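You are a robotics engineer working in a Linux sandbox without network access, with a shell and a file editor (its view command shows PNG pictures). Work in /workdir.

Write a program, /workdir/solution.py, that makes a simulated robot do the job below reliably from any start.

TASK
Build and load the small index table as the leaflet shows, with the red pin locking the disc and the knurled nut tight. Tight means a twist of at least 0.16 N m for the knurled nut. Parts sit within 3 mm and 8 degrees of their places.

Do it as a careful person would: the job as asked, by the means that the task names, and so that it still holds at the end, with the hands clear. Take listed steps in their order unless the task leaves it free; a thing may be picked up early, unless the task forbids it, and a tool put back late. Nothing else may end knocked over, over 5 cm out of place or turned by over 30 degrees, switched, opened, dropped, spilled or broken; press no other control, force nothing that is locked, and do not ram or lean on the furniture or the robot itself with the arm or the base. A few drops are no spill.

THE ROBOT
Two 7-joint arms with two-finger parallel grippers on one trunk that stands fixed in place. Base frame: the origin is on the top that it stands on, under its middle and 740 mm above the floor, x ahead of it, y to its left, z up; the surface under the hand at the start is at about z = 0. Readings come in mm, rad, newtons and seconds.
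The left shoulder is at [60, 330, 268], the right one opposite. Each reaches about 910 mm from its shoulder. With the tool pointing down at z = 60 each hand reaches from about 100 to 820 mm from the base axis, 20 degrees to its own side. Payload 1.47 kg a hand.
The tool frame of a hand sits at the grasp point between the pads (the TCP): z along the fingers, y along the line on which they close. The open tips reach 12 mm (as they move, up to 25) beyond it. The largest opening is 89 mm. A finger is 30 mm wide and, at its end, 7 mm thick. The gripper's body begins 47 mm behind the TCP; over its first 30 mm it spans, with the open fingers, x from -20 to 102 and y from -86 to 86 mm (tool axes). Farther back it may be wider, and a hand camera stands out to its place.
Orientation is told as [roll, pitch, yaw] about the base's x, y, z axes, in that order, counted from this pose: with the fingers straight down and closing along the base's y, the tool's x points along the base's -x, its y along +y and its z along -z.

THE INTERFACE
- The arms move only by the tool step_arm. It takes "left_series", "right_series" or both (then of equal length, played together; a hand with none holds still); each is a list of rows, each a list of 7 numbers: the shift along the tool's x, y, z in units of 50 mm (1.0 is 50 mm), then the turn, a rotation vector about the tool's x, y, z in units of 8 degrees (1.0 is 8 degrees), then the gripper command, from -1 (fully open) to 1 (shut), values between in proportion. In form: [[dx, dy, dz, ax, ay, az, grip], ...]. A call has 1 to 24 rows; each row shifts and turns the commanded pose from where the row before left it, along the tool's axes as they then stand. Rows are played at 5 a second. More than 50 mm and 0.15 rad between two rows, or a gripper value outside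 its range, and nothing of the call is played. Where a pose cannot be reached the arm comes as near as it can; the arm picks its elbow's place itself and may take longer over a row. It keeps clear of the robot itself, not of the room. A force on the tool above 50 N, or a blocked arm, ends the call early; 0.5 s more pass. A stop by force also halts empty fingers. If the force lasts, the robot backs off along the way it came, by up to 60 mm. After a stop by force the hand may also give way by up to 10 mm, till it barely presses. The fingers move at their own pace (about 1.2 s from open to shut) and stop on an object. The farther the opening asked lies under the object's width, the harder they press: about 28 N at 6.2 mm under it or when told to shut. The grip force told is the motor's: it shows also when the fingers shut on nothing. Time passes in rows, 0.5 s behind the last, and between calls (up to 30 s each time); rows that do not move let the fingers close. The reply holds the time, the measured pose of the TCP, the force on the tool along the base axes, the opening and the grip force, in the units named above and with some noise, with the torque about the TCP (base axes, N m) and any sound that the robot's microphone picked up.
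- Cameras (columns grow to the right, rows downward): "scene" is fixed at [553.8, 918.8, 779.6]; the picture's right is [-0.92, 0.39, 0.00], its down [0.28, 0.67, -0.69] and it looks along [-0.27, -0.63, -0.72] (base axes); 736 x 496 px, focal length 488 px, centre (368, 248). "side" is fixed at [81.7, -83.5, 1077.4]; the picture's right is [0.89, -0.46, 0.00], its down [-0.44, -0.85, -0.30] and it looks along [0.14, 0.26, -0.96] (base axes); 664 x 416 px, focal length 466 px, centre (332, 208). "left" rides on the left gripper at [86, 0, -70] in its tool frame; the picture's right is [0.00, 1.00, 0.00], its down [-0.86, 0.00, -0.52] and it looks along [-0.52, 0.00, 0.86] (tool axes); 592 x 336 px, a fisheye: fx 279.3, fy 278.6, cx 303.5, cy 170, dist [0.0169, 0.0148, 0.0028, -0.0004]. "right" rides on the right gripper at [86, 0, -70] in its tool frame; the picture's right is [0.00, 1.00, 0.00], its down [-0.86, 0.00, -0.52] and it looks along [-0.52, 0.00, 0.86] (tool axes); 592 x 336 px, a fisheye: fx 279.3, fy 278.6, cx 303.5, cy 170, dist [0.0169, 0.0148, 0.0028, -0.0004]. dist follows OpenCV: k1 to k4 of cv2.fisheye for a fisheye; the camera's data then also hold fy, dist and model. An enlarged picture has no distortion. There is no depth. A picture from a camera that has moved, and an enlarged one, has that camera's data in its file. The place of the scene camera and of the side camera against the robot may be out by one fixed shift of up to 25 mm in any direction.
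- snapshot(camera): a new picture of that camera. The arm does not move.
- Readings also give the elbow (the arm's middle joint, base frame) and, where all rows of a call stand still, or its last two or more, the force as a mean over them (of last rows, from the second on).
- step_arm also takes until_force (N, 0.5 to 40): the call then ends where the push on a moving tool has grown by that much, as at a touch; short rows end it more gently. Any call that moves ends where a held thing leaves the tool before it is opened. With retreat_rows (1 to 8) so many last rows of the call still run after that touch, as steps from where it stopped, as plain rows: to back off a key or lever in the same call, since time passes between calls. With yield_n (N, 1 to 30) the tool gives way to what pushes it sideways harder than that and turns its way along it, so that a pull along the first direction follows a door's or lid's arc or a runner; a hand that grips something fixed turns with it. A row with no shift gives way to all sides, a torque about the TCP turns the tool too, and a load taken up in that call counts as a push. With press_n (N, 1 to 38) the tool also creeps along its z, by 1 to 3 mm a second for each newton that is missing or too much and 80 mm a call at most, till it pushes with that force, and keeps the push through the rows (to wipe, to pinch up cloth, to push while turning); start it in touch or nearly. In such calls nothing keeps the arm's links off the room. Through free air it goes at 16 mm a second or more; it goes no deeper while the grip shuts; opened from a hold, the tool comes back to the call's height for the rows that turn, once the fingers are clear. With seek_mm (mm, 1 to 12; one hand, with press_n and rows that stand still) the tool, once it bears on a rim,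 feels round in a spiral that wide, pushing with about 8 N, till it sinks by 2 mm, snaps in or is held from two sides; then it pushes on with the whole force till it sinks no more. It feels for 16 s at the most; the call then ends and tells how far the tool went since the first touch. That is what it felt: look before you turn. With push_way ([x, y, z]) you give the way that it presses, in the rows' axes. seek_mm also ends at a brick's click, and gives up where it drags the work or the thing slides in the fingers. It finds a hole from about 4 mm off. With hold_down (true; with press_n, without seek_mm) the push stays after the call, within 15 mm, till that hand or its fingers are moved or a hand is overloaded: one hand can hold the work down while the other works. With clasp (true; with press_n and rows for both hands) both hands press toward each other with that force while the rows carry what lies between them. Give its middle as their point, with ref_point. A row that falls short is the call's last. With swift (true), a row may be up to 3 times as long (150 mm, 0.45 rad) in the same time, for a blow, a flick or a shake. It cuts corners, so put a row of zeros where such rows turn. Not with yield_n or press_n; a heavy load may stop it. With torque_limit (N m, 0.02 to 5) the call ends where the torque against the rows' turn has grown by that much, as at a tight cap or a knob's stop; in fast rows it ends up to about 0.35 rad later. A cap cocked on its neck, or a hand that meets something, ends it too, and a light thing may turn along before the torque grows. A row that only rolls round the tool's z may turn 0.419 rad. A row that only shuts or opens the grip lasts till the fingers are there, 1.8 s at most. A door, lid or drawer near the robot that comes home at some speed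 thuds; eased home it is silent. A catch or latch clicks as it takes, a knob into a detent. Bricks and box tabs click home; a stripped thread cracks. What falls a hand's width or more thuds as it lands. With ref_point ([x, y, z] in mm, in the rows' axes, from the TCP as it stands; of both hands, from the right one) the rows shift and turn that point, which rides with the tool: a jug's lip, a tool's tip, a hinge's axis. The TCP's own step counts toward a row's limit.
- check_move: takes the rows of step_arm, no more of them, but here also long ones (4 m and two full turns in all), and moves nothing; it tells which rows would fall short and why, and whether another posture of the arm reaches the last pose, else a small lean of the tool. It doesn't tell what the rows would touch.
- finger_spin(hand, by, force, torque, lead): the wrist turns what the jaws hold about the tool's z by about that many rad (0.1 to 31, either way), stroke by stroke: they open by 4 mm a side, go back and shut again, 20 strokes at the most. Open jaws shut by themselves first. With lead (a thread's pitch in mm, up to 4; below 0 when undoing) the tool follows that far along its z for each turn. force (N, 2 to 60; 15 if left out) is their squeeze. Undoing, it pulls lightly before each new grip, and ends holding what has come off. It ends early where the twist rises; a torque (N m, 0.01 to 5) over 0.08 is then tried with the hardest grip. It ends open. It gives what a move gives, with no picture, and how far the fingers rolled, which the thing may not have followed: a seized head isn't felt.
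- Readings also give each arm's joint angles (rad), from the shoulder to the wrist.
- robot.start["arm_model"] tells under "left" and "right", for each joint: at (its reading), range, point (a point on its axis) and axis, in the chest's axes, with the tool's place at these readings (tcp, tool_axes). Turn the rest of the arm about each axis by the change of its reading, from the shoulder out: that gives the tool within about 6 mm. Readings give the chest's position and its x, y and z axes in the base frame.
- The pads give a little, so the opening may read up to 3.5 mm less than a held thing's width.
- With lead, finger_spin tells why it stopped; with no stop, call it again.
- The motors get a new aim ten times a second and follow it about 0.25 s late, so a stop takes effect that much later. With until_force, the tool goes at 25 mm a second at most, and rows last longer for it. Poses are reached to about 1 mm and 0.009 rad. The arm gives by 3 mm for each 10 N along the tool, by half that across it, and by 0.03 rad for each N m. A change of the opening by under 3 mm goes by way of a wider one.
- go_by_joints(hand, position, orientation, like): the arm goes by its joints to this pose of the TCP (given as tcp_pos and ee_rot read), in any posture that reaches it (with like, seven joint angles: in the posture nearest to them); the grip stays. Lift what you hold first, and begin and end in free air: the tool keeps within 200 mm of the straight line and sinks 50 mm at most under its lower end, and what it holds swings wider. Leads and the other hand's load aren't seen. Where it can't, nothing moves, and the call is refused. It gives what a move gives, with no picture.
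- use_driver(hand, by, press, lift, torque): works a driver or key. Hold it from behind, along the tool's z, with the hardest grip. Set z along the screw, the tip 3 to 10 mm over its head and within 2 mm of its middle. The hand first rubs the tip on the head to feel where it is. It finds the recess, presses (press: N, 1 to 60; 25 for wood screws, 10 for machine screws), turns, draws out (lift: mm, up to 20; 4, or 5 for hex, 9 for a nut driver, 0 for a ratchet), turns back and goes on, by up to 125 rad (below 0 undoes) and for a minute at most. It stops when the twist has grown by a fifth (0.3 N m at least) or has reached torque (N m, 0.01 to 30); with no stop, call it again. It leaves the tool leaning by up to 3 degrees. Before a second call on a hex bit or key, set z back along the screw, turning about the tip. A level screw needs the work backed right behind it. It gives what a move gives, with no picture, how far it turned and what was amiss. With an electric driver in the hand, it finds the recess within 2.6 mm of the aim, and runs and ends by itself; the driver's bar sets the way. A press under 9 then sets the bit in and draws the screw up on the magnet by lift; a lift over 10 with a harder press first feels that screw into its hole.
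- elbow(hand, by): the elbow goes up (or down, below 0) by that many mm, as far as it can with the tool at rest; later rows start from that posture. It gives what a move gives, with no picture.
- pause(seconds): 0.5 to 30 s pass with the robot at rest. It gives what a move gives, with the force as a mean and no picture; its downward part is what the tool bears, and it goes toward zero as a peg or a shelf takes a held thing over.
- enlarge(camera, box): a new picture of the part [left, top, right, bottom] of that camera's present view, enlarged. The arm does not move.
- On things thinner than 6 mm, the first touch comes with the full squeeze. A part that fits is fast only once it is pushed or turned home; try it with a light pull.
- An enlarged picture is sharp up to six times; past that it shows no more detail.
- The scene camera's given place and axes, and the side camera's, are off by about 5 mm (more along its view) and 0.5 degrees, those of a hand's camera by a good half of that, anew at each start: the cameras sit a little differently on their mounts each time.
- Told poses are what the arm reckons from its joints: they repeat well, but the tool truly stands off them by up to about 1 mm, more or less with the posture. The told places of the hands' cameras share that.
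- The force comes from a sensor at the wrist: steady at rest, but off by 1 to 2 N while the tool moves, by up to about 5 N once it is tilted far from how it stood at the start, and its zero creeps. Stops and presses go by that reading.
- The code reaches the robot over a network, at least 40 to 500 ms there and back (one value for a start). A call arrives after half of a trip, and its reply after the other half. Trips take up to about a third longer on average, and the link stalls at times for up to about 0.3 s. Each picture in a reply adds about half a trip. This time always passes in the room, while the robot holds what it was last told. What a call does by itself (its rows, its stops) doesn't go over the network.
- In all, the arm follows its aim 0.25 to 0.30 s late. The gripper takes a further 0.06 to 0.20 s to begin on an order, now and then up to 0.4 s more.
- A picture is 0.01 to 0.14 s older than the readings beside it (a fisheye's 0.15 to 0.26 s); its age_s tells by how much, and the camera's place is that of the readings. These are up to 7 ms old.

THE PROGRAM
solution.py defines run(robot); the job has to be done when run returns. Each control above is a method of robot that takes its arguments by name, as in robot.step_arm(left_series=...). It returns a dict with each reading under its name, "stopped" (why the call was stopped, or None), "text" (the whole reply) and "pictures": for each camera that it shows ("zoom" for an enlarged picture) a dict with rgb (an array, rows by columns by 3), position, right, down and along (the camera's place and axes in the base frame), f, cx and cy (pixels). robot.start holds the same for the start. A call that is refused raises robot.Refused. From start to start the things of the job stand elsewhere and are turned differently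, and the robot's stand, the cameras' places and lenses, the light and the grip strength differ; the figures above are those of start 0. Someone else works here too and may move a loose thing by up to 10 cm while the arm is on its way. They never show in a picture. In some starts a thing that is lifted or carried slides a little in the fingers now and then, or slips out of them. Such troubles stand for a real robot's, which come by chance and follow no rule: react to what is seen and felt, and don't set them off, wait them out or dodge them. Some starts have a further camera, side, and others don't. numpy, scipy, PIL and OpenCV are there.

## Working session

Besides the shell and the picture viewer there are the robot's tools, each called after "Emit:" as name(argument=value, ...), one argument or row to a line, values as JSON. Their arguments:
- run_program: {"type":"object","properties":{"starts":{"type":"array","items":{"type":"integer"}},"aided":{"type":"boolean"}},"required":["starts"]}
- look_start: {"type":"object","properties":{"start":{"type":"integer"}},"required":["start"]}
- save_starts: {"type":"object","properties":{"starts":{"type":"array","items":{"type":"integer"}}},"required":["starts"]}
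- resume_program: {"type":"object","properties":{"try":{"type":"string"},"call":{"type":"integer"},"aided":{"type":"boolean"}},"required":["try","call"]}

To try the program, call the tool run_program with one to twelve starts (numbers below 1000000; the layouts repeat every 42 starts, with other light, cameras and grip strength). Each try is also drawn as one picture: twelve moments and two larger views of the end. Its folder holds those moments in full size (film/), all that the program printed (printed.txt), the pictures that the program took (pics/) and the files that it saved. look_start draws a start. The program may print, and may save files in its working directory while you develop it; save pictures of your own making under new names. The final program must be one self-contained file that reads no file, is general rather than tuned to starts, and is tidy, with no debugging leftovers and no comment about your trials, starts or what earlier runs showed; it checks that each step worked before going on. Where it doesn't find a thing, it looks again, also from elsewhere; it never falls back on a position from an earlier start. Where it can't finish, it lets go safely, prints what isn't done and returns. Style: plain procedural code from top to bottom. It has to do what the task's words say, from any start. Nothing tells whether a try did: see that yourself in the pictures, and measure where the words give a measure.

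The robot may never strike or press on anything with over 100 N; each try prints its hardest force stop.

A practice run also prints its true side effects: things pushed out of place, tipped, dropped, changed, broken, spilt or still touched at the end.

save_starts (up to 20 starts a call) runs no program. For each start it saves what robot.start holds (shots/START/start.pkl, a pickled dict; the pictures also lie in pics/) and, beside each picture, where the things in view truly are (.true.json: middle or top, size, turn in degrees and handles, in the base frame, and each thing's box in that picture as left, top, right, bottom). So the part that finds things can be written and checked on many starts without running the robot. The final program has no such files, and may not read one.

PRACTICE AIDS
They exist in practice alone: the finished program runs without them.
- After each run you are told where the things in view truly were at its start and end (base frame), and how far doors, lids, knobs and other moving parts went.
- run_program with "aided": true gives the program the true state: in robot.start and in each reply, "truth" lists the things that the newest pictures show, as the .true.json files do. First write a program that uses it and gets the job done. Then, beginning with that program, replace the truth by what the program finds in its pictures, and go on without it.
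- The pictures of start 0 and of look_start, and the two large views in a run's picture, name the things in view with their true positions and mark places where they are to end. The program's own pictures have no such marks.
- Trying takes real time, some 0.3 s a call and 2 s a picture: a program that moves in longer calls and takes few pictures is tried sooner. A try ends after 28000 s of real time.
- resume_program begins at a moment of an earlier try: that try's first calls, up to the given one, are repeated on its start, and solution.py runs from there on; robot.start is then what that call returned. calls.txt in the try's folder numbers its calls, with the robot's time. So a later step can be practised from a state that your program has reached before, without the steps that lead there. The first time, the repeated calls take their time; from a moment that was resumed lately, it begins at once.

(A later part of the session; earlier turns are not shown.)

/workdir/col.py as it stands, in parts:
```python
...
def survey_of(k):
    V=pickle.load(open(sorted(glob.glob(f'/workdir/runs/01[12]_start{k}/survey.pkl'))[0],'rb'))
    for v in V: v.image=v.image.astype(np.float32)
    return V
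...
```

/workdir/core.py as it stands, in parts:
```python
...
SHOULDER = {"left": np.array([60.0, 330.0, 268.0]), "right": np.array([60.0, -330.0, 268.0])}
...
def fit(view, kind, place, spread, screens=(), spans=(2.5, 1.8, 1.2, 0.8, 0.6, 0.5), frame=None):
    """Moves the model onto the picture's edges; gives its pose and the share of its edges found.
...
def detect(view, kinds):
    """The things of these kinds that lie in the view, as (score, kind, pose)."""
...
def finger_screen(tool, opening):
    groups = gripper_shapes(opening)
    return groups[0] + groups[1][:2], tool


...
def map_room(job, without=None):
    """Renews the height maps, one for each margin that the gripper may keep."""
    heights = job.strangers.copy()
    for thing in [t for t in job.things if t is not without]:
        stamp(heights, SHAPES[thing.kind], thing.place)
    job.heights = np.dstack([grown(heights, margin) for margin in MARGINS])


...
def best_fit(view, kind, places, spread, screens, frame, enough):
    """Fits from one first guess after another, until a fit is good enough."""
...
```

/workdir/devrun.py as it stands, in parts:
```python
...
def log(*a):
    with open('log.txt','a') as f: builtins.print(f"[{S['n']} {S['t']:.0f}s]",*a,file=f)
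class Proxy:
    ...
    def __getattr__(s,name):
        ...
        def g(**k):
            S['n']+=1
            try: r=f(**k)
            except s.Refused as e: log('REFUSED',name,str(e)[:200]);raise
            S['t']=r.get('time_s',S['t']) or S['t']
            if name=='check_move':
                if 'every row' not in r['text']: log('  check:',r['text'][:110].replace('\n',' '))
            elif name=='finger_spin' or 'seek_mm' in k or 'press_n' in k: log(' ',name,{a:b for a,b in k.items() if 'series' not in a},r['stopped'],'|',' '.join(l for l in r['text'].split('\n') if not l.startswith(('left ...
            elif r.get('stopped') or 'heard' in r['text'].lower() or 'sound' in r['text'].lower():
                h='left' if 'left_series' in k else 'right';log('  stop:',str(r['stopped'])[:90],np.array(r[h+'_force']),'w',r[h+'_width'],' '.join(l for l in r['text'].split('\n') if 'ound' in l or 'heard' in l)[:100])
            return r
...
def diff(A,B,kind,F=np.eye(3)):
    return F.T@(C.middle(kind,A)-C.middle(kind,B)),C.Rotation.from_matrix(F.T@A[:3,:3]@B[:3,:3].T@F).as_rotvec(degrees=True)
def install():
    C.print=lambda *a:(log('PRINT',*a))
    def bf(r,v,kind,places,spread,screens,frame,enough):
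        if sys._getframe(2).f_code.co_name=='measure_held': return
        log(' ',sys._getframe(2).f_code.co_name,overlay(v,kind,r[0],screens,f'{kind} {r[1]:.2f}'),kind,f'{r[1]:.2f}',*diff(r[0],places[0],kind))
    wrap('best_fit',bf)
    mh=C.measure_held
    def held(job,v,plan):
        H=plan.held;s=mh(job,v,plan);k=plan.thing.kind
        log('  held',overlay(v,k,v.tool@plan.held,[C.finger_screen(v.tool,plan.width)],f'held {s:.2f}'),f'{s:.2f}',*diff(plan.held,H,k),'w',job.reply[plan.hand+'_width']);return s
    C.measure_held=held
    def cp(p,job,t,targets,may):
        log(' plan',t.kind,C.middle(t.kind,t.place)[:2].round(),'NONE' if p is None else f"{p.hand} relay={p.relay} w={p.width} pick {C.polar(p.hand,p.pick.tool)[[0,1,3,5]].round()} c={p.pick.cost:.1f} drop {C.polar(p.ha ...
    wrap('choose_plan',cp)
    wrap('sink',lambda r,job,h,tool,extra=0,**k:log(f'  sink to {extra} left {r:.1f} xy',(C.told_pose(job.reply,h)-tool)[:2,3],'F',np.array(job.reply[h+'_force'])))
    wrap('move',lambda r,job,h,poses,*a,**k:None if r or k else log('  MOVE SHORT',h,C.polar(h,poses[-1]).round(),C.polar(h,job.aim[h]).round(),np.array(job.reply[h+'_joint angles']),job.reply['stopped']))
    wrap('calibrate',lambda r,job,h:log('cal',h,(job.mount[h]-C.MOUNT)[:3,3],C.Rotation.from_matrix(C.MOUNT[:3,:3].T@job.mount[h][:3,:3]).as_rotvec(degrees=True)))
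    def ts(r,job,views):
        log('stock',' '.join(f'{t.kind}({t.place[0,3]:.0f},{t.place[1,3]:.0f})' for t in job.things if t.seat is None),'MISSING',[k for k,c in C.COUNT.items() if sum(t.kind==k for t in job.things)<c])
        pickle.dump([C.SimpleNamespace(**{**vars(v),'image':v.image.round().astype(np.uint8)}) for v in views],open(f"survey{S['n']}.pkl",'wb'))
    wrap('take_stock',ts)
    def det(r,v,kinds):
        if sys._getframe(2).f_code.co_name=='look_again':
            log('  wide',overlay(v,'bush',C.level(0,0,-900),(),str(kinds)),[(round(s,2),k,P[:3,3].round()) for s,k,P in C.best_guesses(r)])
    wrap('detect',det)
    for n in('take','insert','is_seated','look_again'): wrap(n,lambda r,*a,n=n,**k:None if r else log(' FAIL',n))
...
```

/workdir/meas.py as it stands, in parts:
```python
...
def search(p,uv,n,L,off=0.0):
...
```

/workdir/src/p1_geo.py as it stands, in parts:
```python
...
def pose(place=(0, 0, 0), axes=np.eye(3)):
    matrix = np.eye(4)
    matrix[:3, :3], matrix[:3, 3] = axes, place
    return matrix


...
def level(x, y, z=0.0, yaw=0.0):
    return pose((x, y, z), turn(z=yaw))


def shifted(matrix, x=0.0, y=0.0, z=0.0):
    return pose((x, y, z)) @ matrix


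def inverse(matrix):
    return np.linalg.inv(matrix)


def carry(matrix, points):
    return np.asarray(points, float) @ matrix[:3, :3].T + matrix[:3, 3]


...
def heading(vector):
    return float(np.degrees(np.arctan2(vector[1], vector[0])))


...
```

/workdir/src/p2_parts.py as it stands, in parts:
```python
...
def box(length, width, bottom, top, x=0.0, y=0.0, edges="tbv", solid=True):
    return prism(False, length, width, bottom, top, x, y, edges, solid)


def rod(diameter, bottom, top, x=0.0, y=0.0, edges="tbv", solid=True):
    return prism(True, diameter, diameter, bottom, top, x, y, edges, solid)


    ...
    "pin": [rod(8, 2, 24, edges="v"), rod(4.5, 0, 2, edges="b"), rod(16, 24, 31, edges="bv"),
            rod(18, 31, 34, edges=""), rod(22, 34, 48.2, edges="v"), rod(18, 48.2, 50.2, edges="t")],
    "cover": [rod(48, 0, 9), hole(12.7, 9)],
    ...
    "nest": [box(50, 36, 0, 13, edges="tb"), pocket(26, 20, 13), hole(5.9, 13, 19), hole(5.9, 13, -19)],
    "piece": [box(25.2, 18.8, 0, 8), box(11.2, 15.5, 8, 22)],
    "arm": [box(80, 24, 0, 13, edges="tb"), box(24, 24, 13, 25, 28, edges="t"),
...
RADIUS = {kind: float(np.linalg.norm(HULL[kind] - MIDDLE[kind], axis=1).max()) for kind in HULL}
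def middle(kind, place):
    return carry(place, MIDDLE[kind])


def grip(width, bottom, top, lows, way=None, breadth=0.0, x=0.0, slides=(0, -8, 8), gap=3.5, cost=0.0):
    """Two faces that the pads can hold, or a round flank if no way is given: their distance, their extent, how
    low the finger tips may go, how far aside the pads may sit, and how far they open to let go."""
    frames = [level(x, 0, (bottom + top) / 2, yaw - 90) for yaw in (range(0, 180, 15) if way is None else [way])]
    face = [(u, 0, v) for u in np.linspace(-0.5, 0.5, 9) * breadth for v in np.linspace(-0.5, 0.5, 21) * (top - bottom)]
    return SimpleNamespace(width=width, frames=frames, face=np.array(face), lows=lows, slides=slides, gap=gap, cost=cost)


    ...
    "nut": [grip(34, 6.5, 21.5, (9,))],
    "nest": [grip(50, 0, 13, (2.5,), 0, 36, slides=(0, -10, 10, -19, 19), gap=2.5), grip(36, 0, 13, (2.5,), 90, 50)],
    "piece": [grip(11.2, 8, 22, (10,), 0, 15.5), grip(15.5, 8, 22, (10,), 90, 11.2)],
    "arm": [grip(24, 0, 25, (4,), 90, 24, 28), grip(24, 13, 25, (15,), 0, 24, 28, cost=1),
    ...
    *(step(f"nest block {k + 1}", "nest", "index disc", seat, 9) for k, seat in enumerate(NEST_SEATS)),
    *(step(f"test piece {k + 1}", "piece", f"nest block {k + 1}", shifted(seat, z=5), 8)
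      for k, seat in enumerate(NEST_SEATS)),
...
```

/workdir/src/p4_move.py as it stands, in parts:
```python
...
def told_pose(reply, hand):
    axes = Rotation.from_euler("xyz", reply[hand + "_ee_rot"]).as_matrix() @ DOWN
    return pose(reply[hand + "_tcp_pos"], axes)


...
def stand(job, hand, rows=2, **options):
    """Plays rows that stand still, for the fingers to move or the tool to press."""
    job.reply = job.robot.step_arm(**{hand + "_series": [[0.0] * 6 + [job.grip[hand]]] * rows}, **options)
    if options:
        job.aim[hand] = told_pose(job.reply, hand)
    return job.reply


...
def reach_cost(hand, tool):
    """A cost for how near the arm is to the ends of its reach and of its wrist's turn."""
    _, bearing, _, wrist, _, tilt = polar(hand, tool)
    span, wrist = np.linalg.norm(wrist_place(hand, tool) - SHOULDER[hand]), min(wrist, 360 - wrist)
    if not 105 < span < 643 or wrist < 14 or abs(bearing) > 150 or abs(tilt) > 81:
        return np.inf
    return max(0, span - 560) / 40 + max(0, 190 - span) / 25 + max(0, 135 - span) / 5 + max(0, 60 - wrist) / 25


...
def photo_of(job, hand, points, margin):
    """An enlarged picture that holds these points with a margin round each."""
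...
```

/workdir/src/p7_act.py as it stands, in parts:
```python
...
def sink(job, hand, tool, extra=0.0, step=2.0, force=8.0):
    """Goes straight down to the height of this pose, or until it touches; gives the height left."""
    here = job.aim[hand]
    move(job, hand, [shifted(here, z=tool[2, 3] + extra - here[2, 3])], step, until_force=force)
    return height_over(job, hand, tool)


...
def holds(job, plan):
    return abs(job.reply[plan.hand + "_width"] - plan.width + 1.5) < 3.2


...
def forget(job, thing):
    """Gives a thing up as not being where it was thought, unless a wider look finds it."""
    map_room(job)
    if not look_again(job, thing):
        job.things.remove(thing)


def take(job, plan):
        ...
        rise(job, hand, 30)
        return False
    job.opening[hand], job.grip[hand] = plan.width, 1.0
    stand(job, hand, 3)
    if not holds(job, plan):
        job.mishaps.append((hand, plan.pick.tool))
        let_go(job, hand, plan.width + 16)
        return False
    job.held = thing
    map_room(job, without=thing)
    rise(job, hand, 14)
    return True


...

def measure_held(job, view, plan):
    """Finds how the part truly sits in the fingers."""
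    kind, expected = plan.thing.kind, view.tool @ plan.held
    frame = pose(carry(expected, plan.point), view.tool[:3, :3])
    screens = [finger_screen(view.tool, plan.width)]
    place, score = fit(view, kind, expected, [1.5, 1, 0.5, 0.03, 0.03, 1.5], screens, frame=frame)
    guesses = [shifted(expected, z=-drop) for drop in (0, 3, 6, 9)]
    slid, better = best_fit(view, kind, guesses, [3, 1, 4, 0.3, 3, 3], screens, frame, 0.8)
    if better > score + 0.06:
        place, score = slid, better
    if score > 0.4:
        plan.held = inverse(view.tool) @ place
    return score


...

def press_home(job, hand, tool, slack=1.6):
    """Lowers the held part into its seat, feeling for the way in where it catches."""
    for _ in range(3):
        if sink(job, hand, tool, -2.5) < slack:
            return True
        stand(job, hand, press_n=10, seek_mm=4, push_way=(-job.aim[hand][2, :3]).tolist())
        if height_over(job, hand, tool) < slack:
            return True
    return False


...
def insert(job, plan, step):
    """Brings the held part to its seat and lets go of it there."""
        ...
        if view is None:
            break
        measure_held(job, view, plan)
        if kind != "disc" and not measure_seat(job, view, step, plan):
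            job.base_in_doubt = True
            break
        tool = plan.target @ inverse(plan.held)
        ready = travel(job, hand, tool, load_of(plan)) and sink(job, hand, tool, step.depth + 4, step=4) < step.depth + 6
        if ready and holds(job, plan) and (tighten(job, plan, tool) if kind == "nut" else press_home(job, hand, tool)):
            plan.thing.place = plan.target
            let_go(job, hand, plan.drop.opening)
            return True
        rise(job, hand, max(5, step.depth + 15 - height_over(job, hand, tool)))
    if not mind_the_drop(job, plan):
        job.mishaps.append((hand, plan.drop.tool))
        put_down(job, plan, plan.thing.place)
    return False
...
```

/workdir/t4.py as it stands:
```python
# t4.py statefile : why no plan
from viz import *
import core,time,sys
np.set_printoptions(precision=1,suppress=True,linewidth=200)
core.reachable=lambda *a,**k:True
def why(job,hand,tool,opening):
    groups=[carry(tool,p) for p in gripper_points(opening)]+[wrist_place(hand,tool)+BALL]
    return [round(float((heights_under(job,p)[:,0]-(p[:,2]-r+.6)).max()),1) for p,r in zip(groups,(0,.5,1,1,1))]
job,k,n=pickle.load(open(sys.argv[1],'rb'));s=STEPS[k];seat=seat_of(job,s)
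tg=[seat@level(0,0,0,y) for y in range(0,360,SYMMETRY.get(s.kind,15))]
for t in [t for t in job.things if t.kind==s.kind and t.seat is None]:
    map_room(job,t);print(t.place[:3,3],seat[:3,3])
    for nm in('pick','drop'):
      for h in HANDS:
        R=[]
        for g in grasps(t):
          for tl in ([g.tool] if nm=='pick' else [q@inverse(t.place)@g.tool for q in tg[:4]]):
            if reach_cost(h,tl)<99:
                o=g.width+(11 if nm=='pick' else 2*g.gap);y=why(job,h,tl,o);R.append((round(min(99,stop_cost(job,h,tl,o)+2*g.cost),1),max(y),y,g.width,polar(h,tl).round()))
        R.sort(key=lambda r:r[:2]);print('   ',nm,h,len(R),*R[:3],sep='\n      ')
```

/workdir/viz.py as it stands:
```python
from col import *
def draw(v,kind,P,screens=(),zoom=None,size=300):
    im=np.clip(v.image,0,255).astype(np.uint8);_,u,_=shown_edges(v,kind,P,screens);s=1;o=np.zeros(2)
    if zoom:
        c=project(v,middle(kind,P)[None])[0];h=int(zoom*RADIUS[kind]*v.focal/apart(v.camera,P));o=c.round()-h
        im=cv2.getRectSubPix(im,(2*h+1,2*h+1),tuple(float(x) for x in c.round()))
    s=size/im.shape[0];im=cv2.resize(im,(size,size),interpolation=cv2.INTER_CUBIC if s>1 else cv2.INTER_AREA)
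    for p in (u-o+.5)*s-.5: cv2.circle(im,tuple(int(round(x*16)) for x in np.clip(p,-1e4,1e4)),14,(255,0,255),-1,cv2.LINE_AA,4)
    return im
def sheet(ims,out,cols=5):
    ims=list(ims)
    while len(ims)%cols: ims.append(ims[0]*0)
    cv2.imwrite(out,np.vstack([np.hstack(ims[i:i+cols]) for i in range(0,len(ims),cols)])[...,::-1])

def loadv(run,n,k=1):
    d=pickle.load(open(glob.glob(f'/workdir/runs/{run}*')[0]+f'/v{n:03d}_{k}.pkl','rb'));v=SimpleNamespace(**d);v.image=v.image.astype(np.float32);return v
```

View /workdir/pics/ov.png

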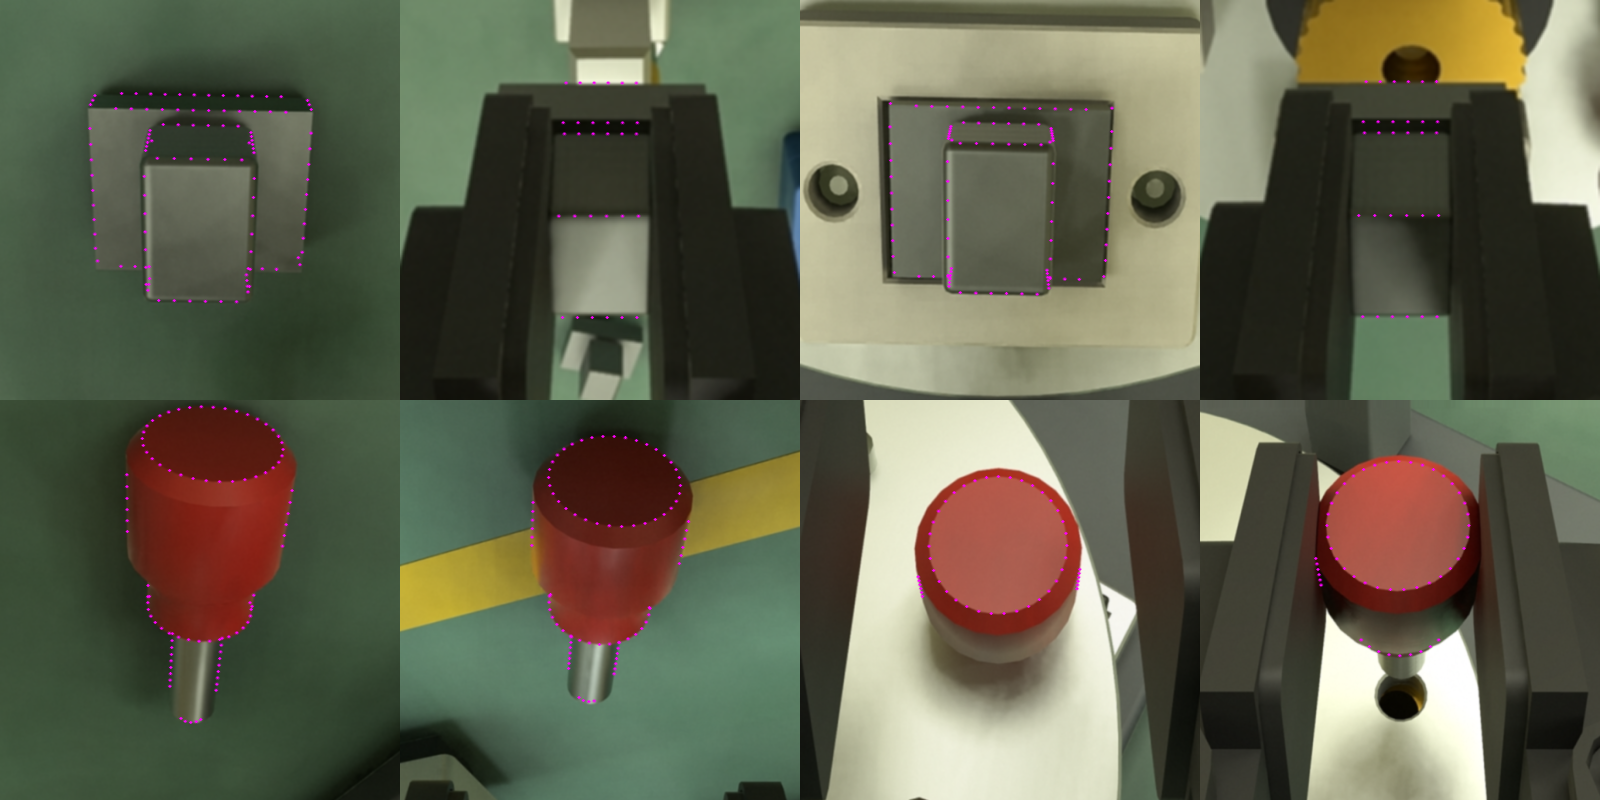

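```bash
cd /workdir && cat > ed.py <<'E'
def sub(f,*pairs):
    f='/workdir/'+f;s=open(f).read()
    for a,b in zip(pairs[::2],pairs[1::2]):
        assert s.count(a)==1,(s.count(a),a)
        s=s.replace(a,b)
    open(f,'w').write(s)
def func(f,name,text):
    import re
    f='/workdir/'+f;s=open(f).read();m=re.search(r'^def '+name+r'\(.*?(?=^\S|\Z)',s,re.S|re.M)
    a=m.start();n=re.search(r'\n\n\n(?=\S)|\Z',s[a:]);b=a+n.start()
    open(f,'w').write(s[:a]+text.strip('\n')+(s[b:] or '\n'))
E
python3 - <<'E'
from ed import *
sub('src/p2_parts.py','rod(22, 34, 48.2, edges="v")','rod(22, 34, 48.2, edges="tv")',
 'box(25.2, 18.8, 0, 8), box(11.2, 15.5, 8, 22)','box(25.3, 19.3, 0, 8), box(11.7, 15.7, 8, 22)',
 'grip(11.2, 8, 22, (10,), 0, 15.5), grip(15.5, 8, 22, (10,), 90, 11.2)','grip(12, 8, 22, (10,), 0, 16), grip(16, 8, 22, (10,), 90, 12)',
 'slides=(0, -10, 10, -19, 19)','slides=(0, -10, 10, -19, 19, -22, 22)',
 'shifted(seat, z=5), 8)','shifted(seat, z=6.7), 6.3)')
sub('src/p4_move.py','''    if not 105 < span < 643 or wrist < 14 or abs(bearing) > 150 or abs(tilt) > 81:
        return np.inf
    return max(0, span - 560) / 40 +''','''    other = np.linalg.norm(carry(tool, [(0, 0, -90), (0, 0, -250)])[:, :2] - SHOULDER[hand][:2] * [1, -1], axis=1).min()
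    if not 105 < span < 643 or wrist < 14 or abs(bearing) > 150 or abs(tilt) > 81 or other < 125:
        return np.inf
    return max(0, 190 - other) / 8 + max(0, span - 560) / 40 +''')
sub('src/p7_act.py','job.things.remove(thing)','job.things = [t for t in job.things if t is not thing]',
'''    job.held = thing
    map_room(job, without=thing)
''','''    job.held = thing
    measure_grip(job, plan)
    map_room(job, without=thing)
''','''        measure_held(job, view, plan)
        if kind''','''        measure_held(job, view, plan)
        if kind''',
'''(tighten(job, plan, tool) if kind == "nut" else press_home(job, hand, tool))''','''(tighten(job, plan) if kind == "nut" else press_home(job, plan))''')
func('src/p7_act.py','measure_held','''
def photo_of_load(job, plan):
    kind = plan.thing.kind
    return photo_of(job, plan.hand, [middle(kind, job.aim[plan.hand] @ plan.held)], min(85, RADIUS[kind] + 10))


def measure_grip(job, plan):
    """Finds how the part sits in the fingers that have just shut on it."""
    view = photo_of_load(job, plan)
    held = inverse(view.tool) @ plan.thing.place
    between = carry(held, plan.point)
    plan.held = pose(between * [1, 0, 1], plan.held[:3, :3]) @ pose(-plan.point)
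    place, score = fit(view, plan.thing.kind, view.tool @ plan.held, [0.5, 1, 0.7, 0.05, 0.05, 1.5],
                       [finger_screen(view.tool, plan.width)], frame=view.tool @ pose(between))
    if score > 0.5:
        plan.held = inverse(view.tool) @ place


def measure_held(job, view, plan):
    """Follows the part if it has slid down or swung in the fingers."""
    kind, expected = plan.thing.kind, view.tool @ plan.held
    frame = level(*carry(expected, plan.point), heading(view.tool[:3, 1]) - 90)
    screens = [finger_screen(view.tool, plan.width)]
    place, score = fit(view, kind, expected, [0.1, 0.3, 0.2, 0.03, 0.1, 0.3], screens, (0.8, 0.6, 0.5), frame)
    guesses = [shifted(expected, z=-drop) for drop in (0, 3, 6, 9, -3)]
    slid, better = best_fit(view, kind, guesses, [0.3, 0.5, 5, 0.2, 3, 1], screens, frame, 0.9)
    if better > score + 0.05:
        place, score = slid, better
    if score > 0.4:
        plan.held = inverse(view.tool) @ place
    return score
''')
func('src/p7_act.py','press_home','''
def press_home(job, plan):
    """Lowers the held part into its seat, feeling for the way in where it catches."""
    hand = plan.hand
    for force in (7, 11, 11):
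        if sink(job, hand, plan.target @ inverse(plan.held), -2, force=force) < 2.6:
            return True
        if not holds(job, plan):
            return False
        measure_held(job, photo_of_load(job, plan), plan)
        if sink(job, hand, plan.target @ inverse(plan.held), -2, force=11) < 3:
            return True
        stand(job, hand, press_n=9, seek_mm=4, push_way=(-job.aim[hand][2, :3]).tolist())
    return sink(job, hand, plan.target @ inverse(plan.held), -2, force=11) < 3
''')
func('src/p7_act.py','tighten','''
def tighten(job, plan):
    """Sets the nut on its thread and spins it down until it is tight."""
    hand, tool = plan.hand, plan.target @ inverse(plan.held)
    sink(job, hand, tool, 4, step=1.5, force=5)
    for _ in range(6):
        job.reply = job.robot.finger_spin(hand=hand, by=25, force=15, torque=0.3, lead=1.25)
        job.aim[hand] = told_pose(job.reply, hand)
        if job.reply["stopped"]:
            return "twist" in job.reply["stopped"]
    return False
''')
sub('devrun.py',"if sys._getframe(2).f_code.co_name=='measure_held': return","if sys._getframe(2).f_code.co_name=='measure_held': return",
"    C.measure_held=held\n","""    C.measure_held=held
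    mg=C.measure_grip
    def grp(job,plan):
        H=plan.held;mg(job,plan);log('  grip',*diff(plan.held,H,plan.thing.kind),'w',job.reply[plan.hand+'_width'])
    C.measure_grip=grp
""",
"{a:b for a,b in k.items() if 'series' not in a},r['stopped'],'|',' '.join(l for l in r['text'].split('\\n') if not l.startswith(('left_','right_','chest','time_s')))[:420])",
"str(r['stopped']).split('):')[-1].split(';')[0],'|',' '.join(l.split('tool went')[-1] for l in r['text'].split('\\n') if not l.startswith(('left_','right_','chest','time_s','stopped','left joints','right joints')))[:200],r[k.get('hand','left' if 'left_series' in k else 'right')+'_tcp_pos'])",
"log('  stop:',str(r['stopped'])[:90]","log('  stop:',str(r['stopped']).split(';')[0].replace('the force on the tool changed by as much as was asked','as much as')[:90]")
E
python3 build.py && OMP_NUM_THREADS=1 python3 t4.py runs/014_start0/state11.pkl | sed 's/np.float64//;s/array//' | grep -A4 drop | head -8; cat > /tmp/a.py <<'E'
import sys;sys.path.insert(0,'/workdir')
from viz import *
np.set_printoptions(precision=2,suppress=True)
for r,n in(('014_start2',18),('014_start0',18),('014_start2',20),('014_start0',20),('014_start0',23),('014_start2',39),('014_start2',41)):
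    v=loadv(r,n);P,s=fit(v,v.kind,v.place,[2,2,3,1,1,3],v.screens);print(r,n,v.kind,round(s,2),P[:3,3])
for k in (0,1,3,4):
  for v in survey_of(k):
    print(*[round(s,2) for s,_,_ in detect(v,['pin'])],end=' ')
  print()
E
OMP_NUM_THREADS=1 python3 /tmp/a.py
```

```text
      drop
      left
      222
      ((10.1), -3.9, [-3.9, -45.7, -47.7, -148.7, -285.4], 50, ([197., -32.,  78., 212.,   0.,   0.]))
      ((10.1), -3.9, [-3.9, -45.7, -47.7, -148.7, -285.4], 50, ([197., -32.,  78., 212.,  -0.,  -0.]))
--
      drop
      right
014_start2 18 pin 0.98 [ 424.83 -104.93   11.68]
014_start0 18 pin 1.0 [ 312.58 -168.8    11.47]
014_start2 20 pin 1.0 [254.5  -71.22  28.4 ]
014_start0 20 pin 0.94 [254.07 173.8   28.92]
014_start0 23 pin 0.98 [254.87 175.49  29.9 ]
014_start2 39 piece 1.0 [147.86 -74.94  -0.16]
014_start2 41 piece 0.98 [304.64 -79.96  61.64]
      0.73 0.76   0.74 0.71 
           0.7 
          0.66 0.65  
      0.8     0.7 0.65 
```

```bash
cd /workdir && df -h . | tail -1; du -sh runs/014_start2 runs; free -m | head -2
```

```text
/dev/vda        252G  2.6G   79G   4% /
251M	runs/014_start2
871M	runs
               total        used        free      shared  buff/cache   available
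Mem:            3984         306        3562          13         337        3678
```

Emit:
run_program(
  starts=[0,1,3,4,5,6,7,9,10,12],
)

```text
start 0: the program ran to its end; ended at 1211 s after 572 calls; force stops 0; side effects: none; picture: runs/015_start0/film.png
truly, at the start (base frame, mm): index table base middle [305.0, 205.0, 66.0], turned -90.0 degrees; thrust bearing middle [182.0, 396.0, 7.0], turned -13.0 degrees; spindle spacer middle [193.0, 538.0, 8.0], turned 15.0 degrees; lock block middle [432.0, 362.0, 10.0], turned 153.0 degrees; lock bush middle [170.0, 251.0, 11.0], turned -140.0 degrees; index disc middle [402.0, 498.0, 11.0], turned 99.0 degrees; hub cover middle [356.0, 669.0, 5.0], turned -11.0 degrees; nest block middle [85.0, 99.0, 7.0], turned 67.0 degrees; test piece middle [122.0, -22.0, 11.0], turned 121.0 degrees; nest block middle [313.0, -6.0, 7.0], turned 152.0 degrees; test piece middle [395.0, -22.0, 11.0], turned 70.0 degrees; nest block middle [474.0, 203.0, 7.0], turned 131.0 degrees; test piece middle [394.0, -150.0, 11.0], turned -62.0 degrees; nest block middle [117.0, 179.0, 7.0], turned 9.0 degrees; test piece middle [230.0, -55.0, 11.0], turned 59.0 degrees; sensor arm middle [479.0, 105.0, 13.0], turned 116.0 degrees
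truly, at the end (base frame, mm): index table base middle [305.0, 205.0, 66.0], turned -90.0 degrees; thrust bearing middle [305.0, 225.0, 22.0], turned -43.0 degrees; spindle spacer middle [305.0, 225.0, 37.0], turned -15.0 degrees; lock block middle [255.0, 176.0, 25.0], turned -90.0 degrees; lock bush middle [255.0, 176.0, 32.0], turned -84.0 degrees; index disc middle [305.0, 225.0, 56.0], turned 0.0 degrees; hub cover middle [305.0, 225.0, 72.0], turned -132.0 degrees; nest block middle [249.0, 225.0, 59.0], turned 90.0 degrees; test piece middle [304.0, 281.0, 71.0], turned 0.0 degrees; nest block middle [361.0, 225.0, 60.0], turned 90.0 degrees; test piece middle [304.0, 170.0, 71.0], turned 0.0 degrees; nest block middle [304.0, 170.0, 59.0], turned 180.0 degrees; test piece middle [249.0, 225.0, 71.0], turned -90.0 degrees; nest block middle [305.0, 281.0, 60.0], turned 180.0 degrees; test piece middle [362.0, 225.0, 71.0], turned 90.0 degrees; sensor arm middle [305.0, 141.0, 117.0], turned -90.0 degrees
done 18 real 2108

start 1: the program ran to its end; ended at 1210 s after 500 calls; force stops 0; side effects: none; picture: runs/015_start1/film.png
truly, at the start (base frame, mm): index table base middle [219.0, 79.0, 66.0], turned -92.0 degrees; thrust bearing middle [174.0, 395.0, 7.0], turned -28.0 degrees; spindle spacer middle [66.0, 475.0, 8.0], turned 103.0 degrees; lock block middle [320.0, 582.0, 10.0], turned -141.0 degrees; lock bush middle [247.0, 613.0, 11.0], turned 129.0 degrees; index disc middle [385.0, 366.0, 11.0], turned -86.0 degrees; hub cover middle [427.0, 526.0, 5.0], turned 152.0 degrees; nest block middle [281.0, -103.0, 7.0], turned 149.0 degrees; test piece middle [355.0, 245.0, 11.0], turned 89.0 degrees; nest block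 middle [467.0, -101.0, 7.0], turned -169.0 degrees; test piece middle [375.0, -75.0, 11.0], turned -31.0 degrees; nest block middle [379.0, 109.0, 7.0], turned -32.0 degrees; test piece middle [394.0, -177.0, 11.0], turned 101.0 degrees; nest block middle [447.0, 33.0, 7.0], turned 88.0 degrees; test piece middle [352.0, 19.0, 11.0], turned 149.0 degrees; sensor arm middle [549.0, -124.0, 13.0], turned -42.0 degrees
truly, at the end (base frame, mm): index table base middle [219.0, 79.0, 66.0], turned -92.0 degrees; thrust bearing middle [219.0, 100.0, 22.0], turned -60.0 degrees; spindle spacer middle [219.0, 100.0, 37.0], turned 27.0 degrees; lock block middle [168.0, 52.0, 25.0], turned -92.0 degrees; lock bush middle [168.0, 52.0, 32.0], turned -128.0 degrees; index disc middle [219.0, 100.0, 56.0], turned -92.0 degrees; hub cover middle [219.0, 99.0, 72.0], turned 90.0 degrees; nest block middle [217.0, 44.0, 59.0], turned 178.0 degrees; test piece middle [275.0, 97.0, 71.0], turned -93.0 degrees; nest block middle [163.0, 101.0, 59.0], turned -92.0 degrees; test piece middle [221.0, 156.0, 71.0], turned -2.0 degrees; nest block middle [275.0, 97.0, 60.0], turned -92.0 degrees; test piece middle [163.0, 101.0, 71.0], turned 89.0 degrees; nest block middle [221.0, 155.0, 60.0], turned -2.0 degrees; test piece middle [217.0, 45.0, 71.0], turned 178.0 degrees; sensor arm middle [217.0, 15.0, 117.0], turned -91.0 degrees
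done 18 real 2011

start 3: the program ran to its end; ended at 1242 s after 634 calls; force stops 0; side effects: none; picture: runs/015_start3/film.png
truly, at the start (base frame, mm): index table base middle [209.0, -34.0, 66.0], turned 72.0 degrees; thrust bearing middle [356.0, -55.0, 7.0], turned 169.0 degrees; spindle spacer middle [430.0, -119.0, 8.0], turned -5.0 degrees; lock block middle [396.0, 361.0, 10.0], turned -165.0 degrees; lock bush middle [347.0, 104.0, 11.0], turned -73.0 degrees; index disc middle [386.0, 226.0, 11.0], turned -92.0 degrees; hub cover middle [214.0, 393.0, 5.0], turned -20.0 degrees; nest block middle [172.0, -298.0, 7.0], turned 63.0 degrees; test piece middle [422.0, 51.0, 11.0], turned -108.0 degrees; nest block middle [539.0, -310.0, 7.0], turned -25.0 degrees; test piece middle [243.0, -243.0, 11.0], turned 0.0 degrees; nest block middle [314.0, -207.0, 7.0], turned -156.0 degrees; test piece middle [376.0, -128.0, 11.0], turned -52.0 degrees; nest block middle [314.0, -299.0, 7.0], turned -131.0 degrees; test piece middle [521.0, -418.0, 11.0], turned 152.0 degrees; sensor arm middle [396.0, -246.0, 13.0], turned -89.0 degrees
truly, at the end (base frame, mm): index table base middle [209.0, -34.0, 66.0], turned 72.0 degrees; thrust bearing middle [203.0, -53.0, 22.0], turned 92.0 degrees; spindle spacer middle [203.0, -52.0, 37.0], turned 110.0 degrees; lock block middle [266.0, -20.0, 25.0], turned 72.0 degrees; lock bush middle [265.0, -20.0, 32.0], turned 81.0 degrees; index disc middle [203.0, -53.0, 56.0], turned -17.0 degrees; hub cover middle [203.0, -52.0, 72.0], turned 141.0 degrees; nest block middle [149.0, -36.0, 60.0], turned 72.0 degrees; test piece middle [186.0, -107.0, 71.0], turned 163.0 degrees;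 nest block middle [257.0, -70.0, 59.0], turned -107.0 degrees; test piece middle [149.0, -37.0, 71.0], turned 71.0 degrees; nest block middle [220.0, 1.0, 59.0], turned 162.0 degrees; test piece middle [219.0, 2.0, 71.0], turned -18.0 degrees; nest block middle [186.0, -107.0, 60.0], turned -17.0 degrees; test piece middle [258.0, -70.0, 71.0], turned 73.0 degrees; sensor arm middle [229.0, 27.0, 117.0], turned 73.0 degrees
done 18 real 2168

start 4: the program ran to its end; ended at 1212 s after 535 calls; force stops 0; side effects: none; picture: runs/015_start4/film.png
truly, at the start (base frame, mm): index table base middle [234.0, 103.0, 66.0], turned 23.0 degrees; thrust bearing middle [65.0, 449.0, 7.0], turned -36.0 degrees; spindle spacer middle [488.0, 499.0, 8.0], turned 11.0 degrees; lock block middle [154.0, 395.0, 10.0], turned 3.0 degrees; lock bush middle [276.0, 405.0, 11.0], turned -104.0 degrees; index disc middle [390.0, 351.0, 11.0], turned 179.0 degrees; hub cover middle [253.0, 291.0, 5.0], turned -120.0 degrees; nest block middle [60.0, -120.0, 7.0], turned 107.0 degrees; test piece middle [381.0, -56.0, 11.0], turned -112.0 degrees; nest block middle [286.0, -83.0, 7.0], turned -8.0 degrees; test piece middle [554.0, -129.0, 11.0], turned 125.0 degrees; nest block middle [436.0, -15.0, 7.0], turned -2.0 degrees; test piece middle [428.0, 227.0, 11.0], turned -15.0 degrees; nest block middle [358.0, -128.0, 7.0], turned -17.0 degrees; test piece middle [451.0, -105.0, 11.0], turned -136.0 degrees; sensor arm middle [428.0, 55.0, 13.0], turned -26.0 degrees
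truly, at the end (base frame, mm): index table base middle [234.0, 103.0, 66.0], turned 23.0 degrees; thrust bearing middle [216.0, 95.0, 22.0], turned 107.0 degrees; spindle spacer middle [215.0, 95.0, 37.0], turned -41.0 degrees; lock block middle [281.0, 68.0, 25.0], turned -67.0 degrees; lock bush middle [280.0, 68.0, 32.0], turned -89.0 degrees; index disc middle [216.0, 95.0, 56.0], turned -68.0 degrees; hub cover middle [215.0, 95.0, 72.0], turned -157.0 degrees; nest block middle [164.0, 74.0, 60.0], turned 112.0 degrees; test piece middle [195.0, 146.0, 71.0], turned 22.0 degrees; nest block middle [267.0, 116.0, 59.0], turned -67.0 degrees; test piece middle [236.0, 44.0, 71.0], turned -158.0 degrees; nest block middle [195.0, 147.0, 60.0], turned 23.0 degrees; test piece middle [267.0, 115.0, 71.0], turned -67.0 degrees; nest block middle [236.0, 43.0, 59.0], turned 22.0 degrees; test piece middle [165.0, 74.0, 71.0], turned -68.0 degrees; sensor arm middle [293.0, 128.0, 117.0], turned 24.0 degrees
done 18 real 2083

start 5: the program ran to its end; ended at 1141 s after 524 calls; force stops 0; side effects: none; picture: runs/015_start5/film.png
truly, at the start (base frame, mm): index table base middle [263.0, 457.0, 66.0], turned -95.0 degrees; thrust bearing middle [393.0, 559.0, 7.0], turned 65.0 degrees; spindle spacer middle [494.0, 870.0, 8.0], turned -36.0 degrees; lock block middle [385.0, 853.0, 10.0], turned -133.0 degrees; lock bush middle [126.0, 891.0, 11.0], turned 163.0 degrees; index disc middle [342.0, 700.0, 11.0], turned -80.0 degrees; hub cover middle [178.0, 826.0, 5.0], turned 163.0 degrees; nest block middle [84.0, 130.0, 7.0], turned 101.0 degrees; test piece middle [202.0, 106.0, 11.0], turned -32.0 degrees; nest block middle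 [346.0, 299.0, 7.0], turned 179.0 degrees; test piece middle [115.0, 527.0, 11.0], turned 162.0 degrees; nest block middle [194.0, 242.0, 7.0], turned 20.0 degrees; test piece middle [115.0, 205.0, 11.0], turned -44.0 degrees; nest block middle [29.0, 437.0, 7.0], turned -179.0 degrees; test piece middle [328.0, 120.0, 11.0], turned 179.0 degrees; sensor arm middle [423.0, 415.0, 13.0], turned -85.0 degrees
truly, at the end (base frame, mm): index table base middle [263.0, 457.0, 66.0], turned -95.0 degrees; thrust bearing middle [265.0, 477.0, 22.0], turned 60.0 degrees; spindle spacer middle [265.0, 477.0, 37.0], turned 65.0 degrees; lock block middle [211.0, 432.0, 25.0], turned 175.0 degrees; lock bush middle [211.0, 432.0, 32.0], turned 120.0 degrees; index disc middle [265.0, 477.0, 56.0], turned -94.0 degrees; hub cover middle [265.0, 477.0, 72.0], turned -126.0 degrees; nest block middle [209.0, 481.0, 59.0], turned 86.0 degrees; test piece middle [210.0, 480.0, 71.0], turned -95.0 degrees; nest block middle [261.0, 421.0, 59.0], turned -4.0 degrees; test piece middle [261.0, 421.0, 71.0], turned 174.0 degrees; nest block middle [321.0, 473.0, 60.0], turned 86.0 degrees; test piece middle [321.0, 474.0, 71.0], turned 86.0 degrees; nest block middle [269.0, 533.0, 60.0], turned 176.0 degrees; test piece middle [269.0, 533.0, 71.0], turned -4.0 degrees; sensor arm middle [257.0, 393.0, 117.0], turned -95.0 degrees
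done 18 real 2035

start 6: the program ran to its end; ended at 524 s after 271 calls; force stops 0; side effects: none; picture: runs/015_start6/film.png
truly, at the start (base frame, mm): index table base middle [305.0, 105.0, 66.0], turned -90.0 degrees; thrust bearing middle [186.0, 310.0, 7.0], turned -13.0 degrees; spindle spacer middle [421.0, 106.0, 8.0], turned -69.0 degrees; lock block middle [471.0, 198.0, 10.0], turned 20.0 degrees; lock bush middle [304.0, 460.0, 11.0], turned -94.0 degrees; index disc middle [379.0, 334.0, 11.0], turned -83.0 degrees; hub cover middle [317.0, 548.0, 5.0], turned 7.0 degrees; nest block middle [128.0, 79.0, 7.0], turned -84.0 degrees; test piece middle [357.0, -217.0, 11.0], turned 161.0 degrees; nest block middle [359.0, -285.0, 7.0], turned 120.0 degrees; test piece middle [300.0, -221.0, 11.0], turned 35.0 degrees; nest block middle [170.0, -176.0, 7.0], turned 110.0 degrees; test piece middle [254.0, -78.0, 11.0], turned 123.0 degrees; nest block middle [136.0, 3.0, 7.0], turned -151.0 degrees; test piece middle [346.0, -55.0, 11.0], turned 19.0 degrees; sensor arm middle [640.0, -207.0, 13.0], turned -170.0 degrees
truly, at the end (base frame, mm): index table base middle [305.0, 105.0, 66.0], turned -90.0 degrees; thrust bearing middle [304.0, 125.0, 22.0], turned 1.0 degrees; spindle spacer middle [421.0, 106.0, 8.0], turned -69.0 degrees; lock block middle [255.0, 76.0, 25.0], turned 0.0 degrees; lock bush middle [308.0, 443.0, 9.0], turned -12.0 degrees; index disc middle [403.0, 383.0, 11.0], turned -85.0 degrees; hub cover middle [317.0, 548.0, 5.0], turned 7.0 degrees; nest block middle [128.0, 79.0, 7.0], turned -84.0 degrees; test piece middle [357.0, -217.0, 11.0], turned 161.0 degrees; nest block middle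 [359.0, -285.0, 7.0], turned 120.0 degrees; test piece middle [300.0, -221.0, 11.0], turned 35.0 degrees; nest block middle [170.0, -176.0, 7.0], turned 110.0 degrees; test piece middle [254.0, -78.0, 11.0], turned 123.0 degrees; nest block middle [136.0, 3.0, 7.0], turned -151.0 degrees; test piece middle [346.0, -55.0, 11.0], turned 19.0 degrees; sensor arm middle [640.0, -207.0, 13.0], turned -170.0 degrees
done 2 real 955

start 7: the program ran to its end; ended at 617 s after 296 calls; force stops 0; side effects: none; picture: runs/015_start7/film.png
truly, at the start (base frame, mm): index table base middle [221.0, -19.0, 66.0], turned 127.0 degrees; thrust bearing middle [29.0, 91.0, 7.0], turned 151.0 degrees; spindle spacer middle [231.0, 384.0, 8.0], turned 8.0 degrees; lock block middle [211.0, 219.0, 10.0], turned -81.0 degrees; lock bush middle [164.0, 284.0, 11.0], turned -141.0 degrees; index disc middle [372.0, 247.0, 11.0], turned -81.0 degrees; hub cover middle [327.0, 446.0, 5.0], turned -29.0 degrees; nest block middle [264.0, -204.0, 7.0], turned 85.0 degrees; test piece middle [159.0, -226.0, 11.0], turned 146.0 degrees; nest block middle [440.0, -13.0, 7.0], turned 171.0 degrees; test piece middle [502.0, -300.0, 11.0], turned 138.0 degrees; nest block middle [224.0, -313.0, 7.0], turned -44.0 degrees; test piece middle [498.0, -119.0, 11.0], turned 110.0 degrees; nest block middle [304.0, -294.0, 7.0], turned -31.0 degrees; test piece middle [384.0, -234.0, 11.0], turned 98.0 degrees; sensor arm middle [431.0, -152.0, 13.0], turned 107.0 degrees
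truly, at the end (base frame, mm): index table base middle [222.0, -19.0, 66.0], turned 127.0 degrees; thrust bearing middle [234.0, -35.0, 22.0], turned 143.0 degrees; spindle spacer middle [273.0, -32.0, 28.0], turned 100.0 degrees; lock block middle [243.0, 34.0, 25.0], turned 127.0 degrees; lock bush middle [242.0, 35.0, 32.0], turned 14.0 degrees; index disc middle [372.0, 247.0, 11.0], turned -81.0 degrees; hub cover middle [327.0, 446.0, 5.0], turned -29.0 degrees; nest block middle [264.0, -204.0, 7.0], turned 85.0 degrees; test piece middle [159.0, -226.0, 11.0], turned 146.0 degrees; nest block middle [440.0, -13.0, 7.0], turned 171.0 degrees; test piece middle [502.0, -300.0, 11.0], turned 138.0 degrees; nest block middle [224.0, -313.0, 7.0], turned -44.0 degrees; test piece middle [498.0, -119.0, 11.0], turned 110.0 degrees; nest block middle [304.0, -294.0, 7.0], turned -31.0 degrees; test piece middle [384.0, -234.0, 11.0], turned 98.0 degrees; sensor arm middle [431.0, -152.0, 13.0], turned 107.0 degrees
done 3 real 1075

start 9: the program ran to its end; ended at 1113 s after 558 calls; force stops 0; side effects: none; picture: runs/015_start9/film.png
truly, at the start (base frame, mm): index table base middle [321.0, -89.0, 66.0], turned -87.0 degrees; thrust bearing middle [244.0, 387.0, 7.0], turned 3.0 degrees; spindle spacer middle [227.0, 209.0, 8.0], turned -10.0 degrees; lock block middle [93.0, 40.0, 10.0], turned 50.0 degrees; lock bush middle [111.0, -12.0, 11.0], turned -38.0 degrees; index disc middle [381.0, 145.0, 11.0], turned -85.0 degrees; hub cover middle [507.0, 303.0, 5.0], turned -36.0 degrees; nest block middle [228.0, -271.0, 7.0], turned 75.0 degrees; test piece middle [180.0, -63.0, 11.0], turned -9.0 degrees; nest block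 middle [433.0, -256.0, 7.0], turned -123.0 degrees; test piece middle [545.0, -319.0, 11.0], turned -144.0 degrees; nest block middle [469.0, -57.0, 7.0], turned 85.0 degrees; test piece middle [289.0, -377.0, 11.0], turned -114.0 degrees; nest block middle [345.0, -263.0, 7.0], turned 152.0 degrees; test piece middle [53.0, -245.0, 11.0], turned 69.0 degrees; sensor arm middle [380.0, -441.0, 13.0], turned 150.0 degrees
truly, at the end (base frame, mm): index table base middle [321.0, -89.0, 66.0], turned -87.0 degrees; thrust bearing middle [320.0, -69.0, 22.0], turned 7.0 degrees; spindle spacer middle [320.0, -69.0, 37.0], turned 70.0 degrees; lock block middle [274.0, -121.0, 25.0], turned -177.0 degrees; lock bush middle [273.0, -121.0, 32.0], turned 147.0 degrees; index disc middle [320.0, -69.0, 56.0], turned -87.0 degrees; hub cover middle [320.0, -69.0, 72.0], turned -18.0 degrees; nest block middle [264.0, -71.0, 60.0], turned -87.0 degrees; test piece middle [323.0, -125.0, 71.0], turned 3.0 degrees; nest block middle [318.0, -12.0, 60.0], turned 3.0 degrees; test piece middle [376.0, -66.0, 71.0], turned -87.0 degrees; nest block middle [376.0, -66.0, 60.0], turned -87.0 degrees; test piece middle [264.0, -71.0, 71.0], turned -86.0 degrees; nest block middle [323.0, -125.0, 59.0], turned -177.0 degrees; test piece middle [319.0, -12.0, 71.0], turned 3.0 degrees; sensor arm middle [325.0, -152.0, 117.0], turned -87.0 degrees
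done 18 real 1995

start 10: the program ran to its end; ended at 1015 s after 534 calls; force stops 0; side effects: none; picture: runs/015_start10/film.png
truly, at the start (base frame, mm): index table base middle [286.0, 231.0, 66.0], turned 179.0 degrees; thrust bearing middle [135.0, 425.0, 7.0], turned -151.0 degrees; spindle spacer middle [111.0, 525.0, 8.0], turned 94.0 degrees; lock block middle [348.0, 632.0, 10.0], turned -75.0 degrees; lock bush middle [458.0, 176.0, 11.0], turned -177.0 degrees; index disc middle [400.0, 449.0, 11.0], turned -77.0 degrees; hub cover middle [308.0, 705.0, 5.0], turned 80.0 degrees; nest block middle [237.0, -7.0, 7.0], turned -12.0 degrees; test piece middle [430.0, 234.0, 11.0], turned 99.0 degrees; nest block middle [148.0, -47.0, 7.0], turned -41.0 degrees; test piece middle [427.0, 106.0, 11.0], turned 53.0 degrees; nest block middle [282.0, -87.0, 7.0], turned -155.0 degrees; test piece middle [362.0, -150.0, 11.0], turned -168.0 degrees; nest block middle [620.0, -117.0, 7.0], turned -125.0 degrees; test piece middle [538.0, -44.0, 11.0], turned -140.0 degrees; sensor arm middle [380.0, 23.0, 13.0], turned 16.0 degrees
truly, at the end (base frame, mm): index table base middle [286.0, 231.0, 66.0], turned 179.0 degrees; thrust bearing middle [307.0, 231.0, 22.0], turned 119.0 degrees; spindle spacer middle [307.0, 230.0, 37.0], turned -84.0 degrees; lock block middle [258.0, 282.0, 25.0], turned 179.0 degrees; lock bush middle [259.0, 282.0, 32.0], turned 101.0 degrees; index disc middle [306.0, 230.0, 56.0], turned 87.0 degrees; hub cover middle [306.0, 231.0, 72.0], turned 89.0 degrees; nest block middle [237.0, -7.0, 7.0], turned -12.0 degrees; test piece middle [430.0, 234.0, 11.0], turned 99.0 degrees; nest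 block middle [148.0, -47.0, 7.0], turned -41.0 degrees; test piece middle [427.0, 106.0, 11.0], turned 53.0 degrees; nest block middle [282.0, -87.0, 7.0], turned -155.0 degrees; test piece middle [362.0, -150.0, 11.0], turned -168.0 degrees; nest block middle [620.0, -117.0, 7.0], turned -125.0 degrees; test piece middle [538.0, -44.0, 11.0], turned -140.0 degrees; sensor arm middle [380.0, 23.0, 13.0], turned 16.0 degrees
done 7 real 1739

start 12: the program ran to its end; ended at 1246 s after 579 calls; force stops 6, the hardest at 65 N; side effects: none; picture: runs/015_start12/film.png
truly, at the start (base frame, mm): index table base middle [254.0, 204.0, 66.0], turned -101.0 degrees; thrust bearing middle [413.0, 213.0, 7.0], turned -80.0 degrees; spindle spacer middle [382.0, 429.0, 8.0], turned 88.0 degrees; lock block middle [68.0, 455.0, 10.0], turned -19.0 degrees; lock bush middle [330.0, 393.0, 11.0], turned -53.0 degrees; index disc middle [527.0, 576.0, 11.0], turned -79.0 degrees; hub cover middle [168.0, 549.0, 5.0], turned -168.0 degrees; nest block middle [99.0, -93.0, 7.0], turned -44.0 degrees; test piece middle [477.0, -169.0, 11.0], turned -24.0 degrees; nest block middle [106.0, 63.0, 7.0], turned -180.0 degrees; test piece middle [425.0, 127.0, 11.0], turned 48.0 degrees; nest block middle [357.0, 25.0, 7.0], turned -170.0 degrees; test piece middle [217.0, -98.0, 11.0], turned -41.0 degrees; nest block middle [282.0, -110.0, 7.0], turned -95.0 degrees; test piece middle [413.0, -161.0, 11.0], turned 28.0 degrees; sensor arm middle [456.0, 353.0, 13.0], turned -130.0 degrees
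truly, at the end (base frame, mm): index table base middle [254.0, 204.0, 66.0], turned -101.0 degrees; thrust bearing middle [258.0, 224.0, 22.0], turned 164.0 degrees; spindle spacer middle [258.0, 224.0, 37.0], turned -4.0 degrees; lock block middle [200.0, 185.0, 25.0], turned -101.0 degrees; lock bush middle [200.0, 184.0, 32.0], turned -79.0 degrees; index disc middle [258.0, 224.0, 56.0], turned -11.0 degrees; hub cover middle [258.0, 224.0, 72.0], turned 137.0 degrees; nest block middle [99.0, -93.0, 7.0], turned -44.0 degrees; test piece middle [477.0, -169.0, 11.0], turned -24.0 degrees; nest block middle [106.0, 63.0, 7.0], turned -180.0 degrees; test piece middle [425.0, 127.0, 11.0], turned 48.0 degrees; nest block middle [357.0, 25.0, 7.0], turned -170.0 degrees; test piece middle [217.0, -98.0, 11.0], turned -41.0 degrees; nest block middle [282.0, -110.0, 7.0], turned -95.0 degrees; test piece middle [413.0, -161.0, 11.0], turned 28.0 degrees; sensor arm middle [456.0, 353.0, 13.0], turned -130.0 degrees
done 7 real 2048
```

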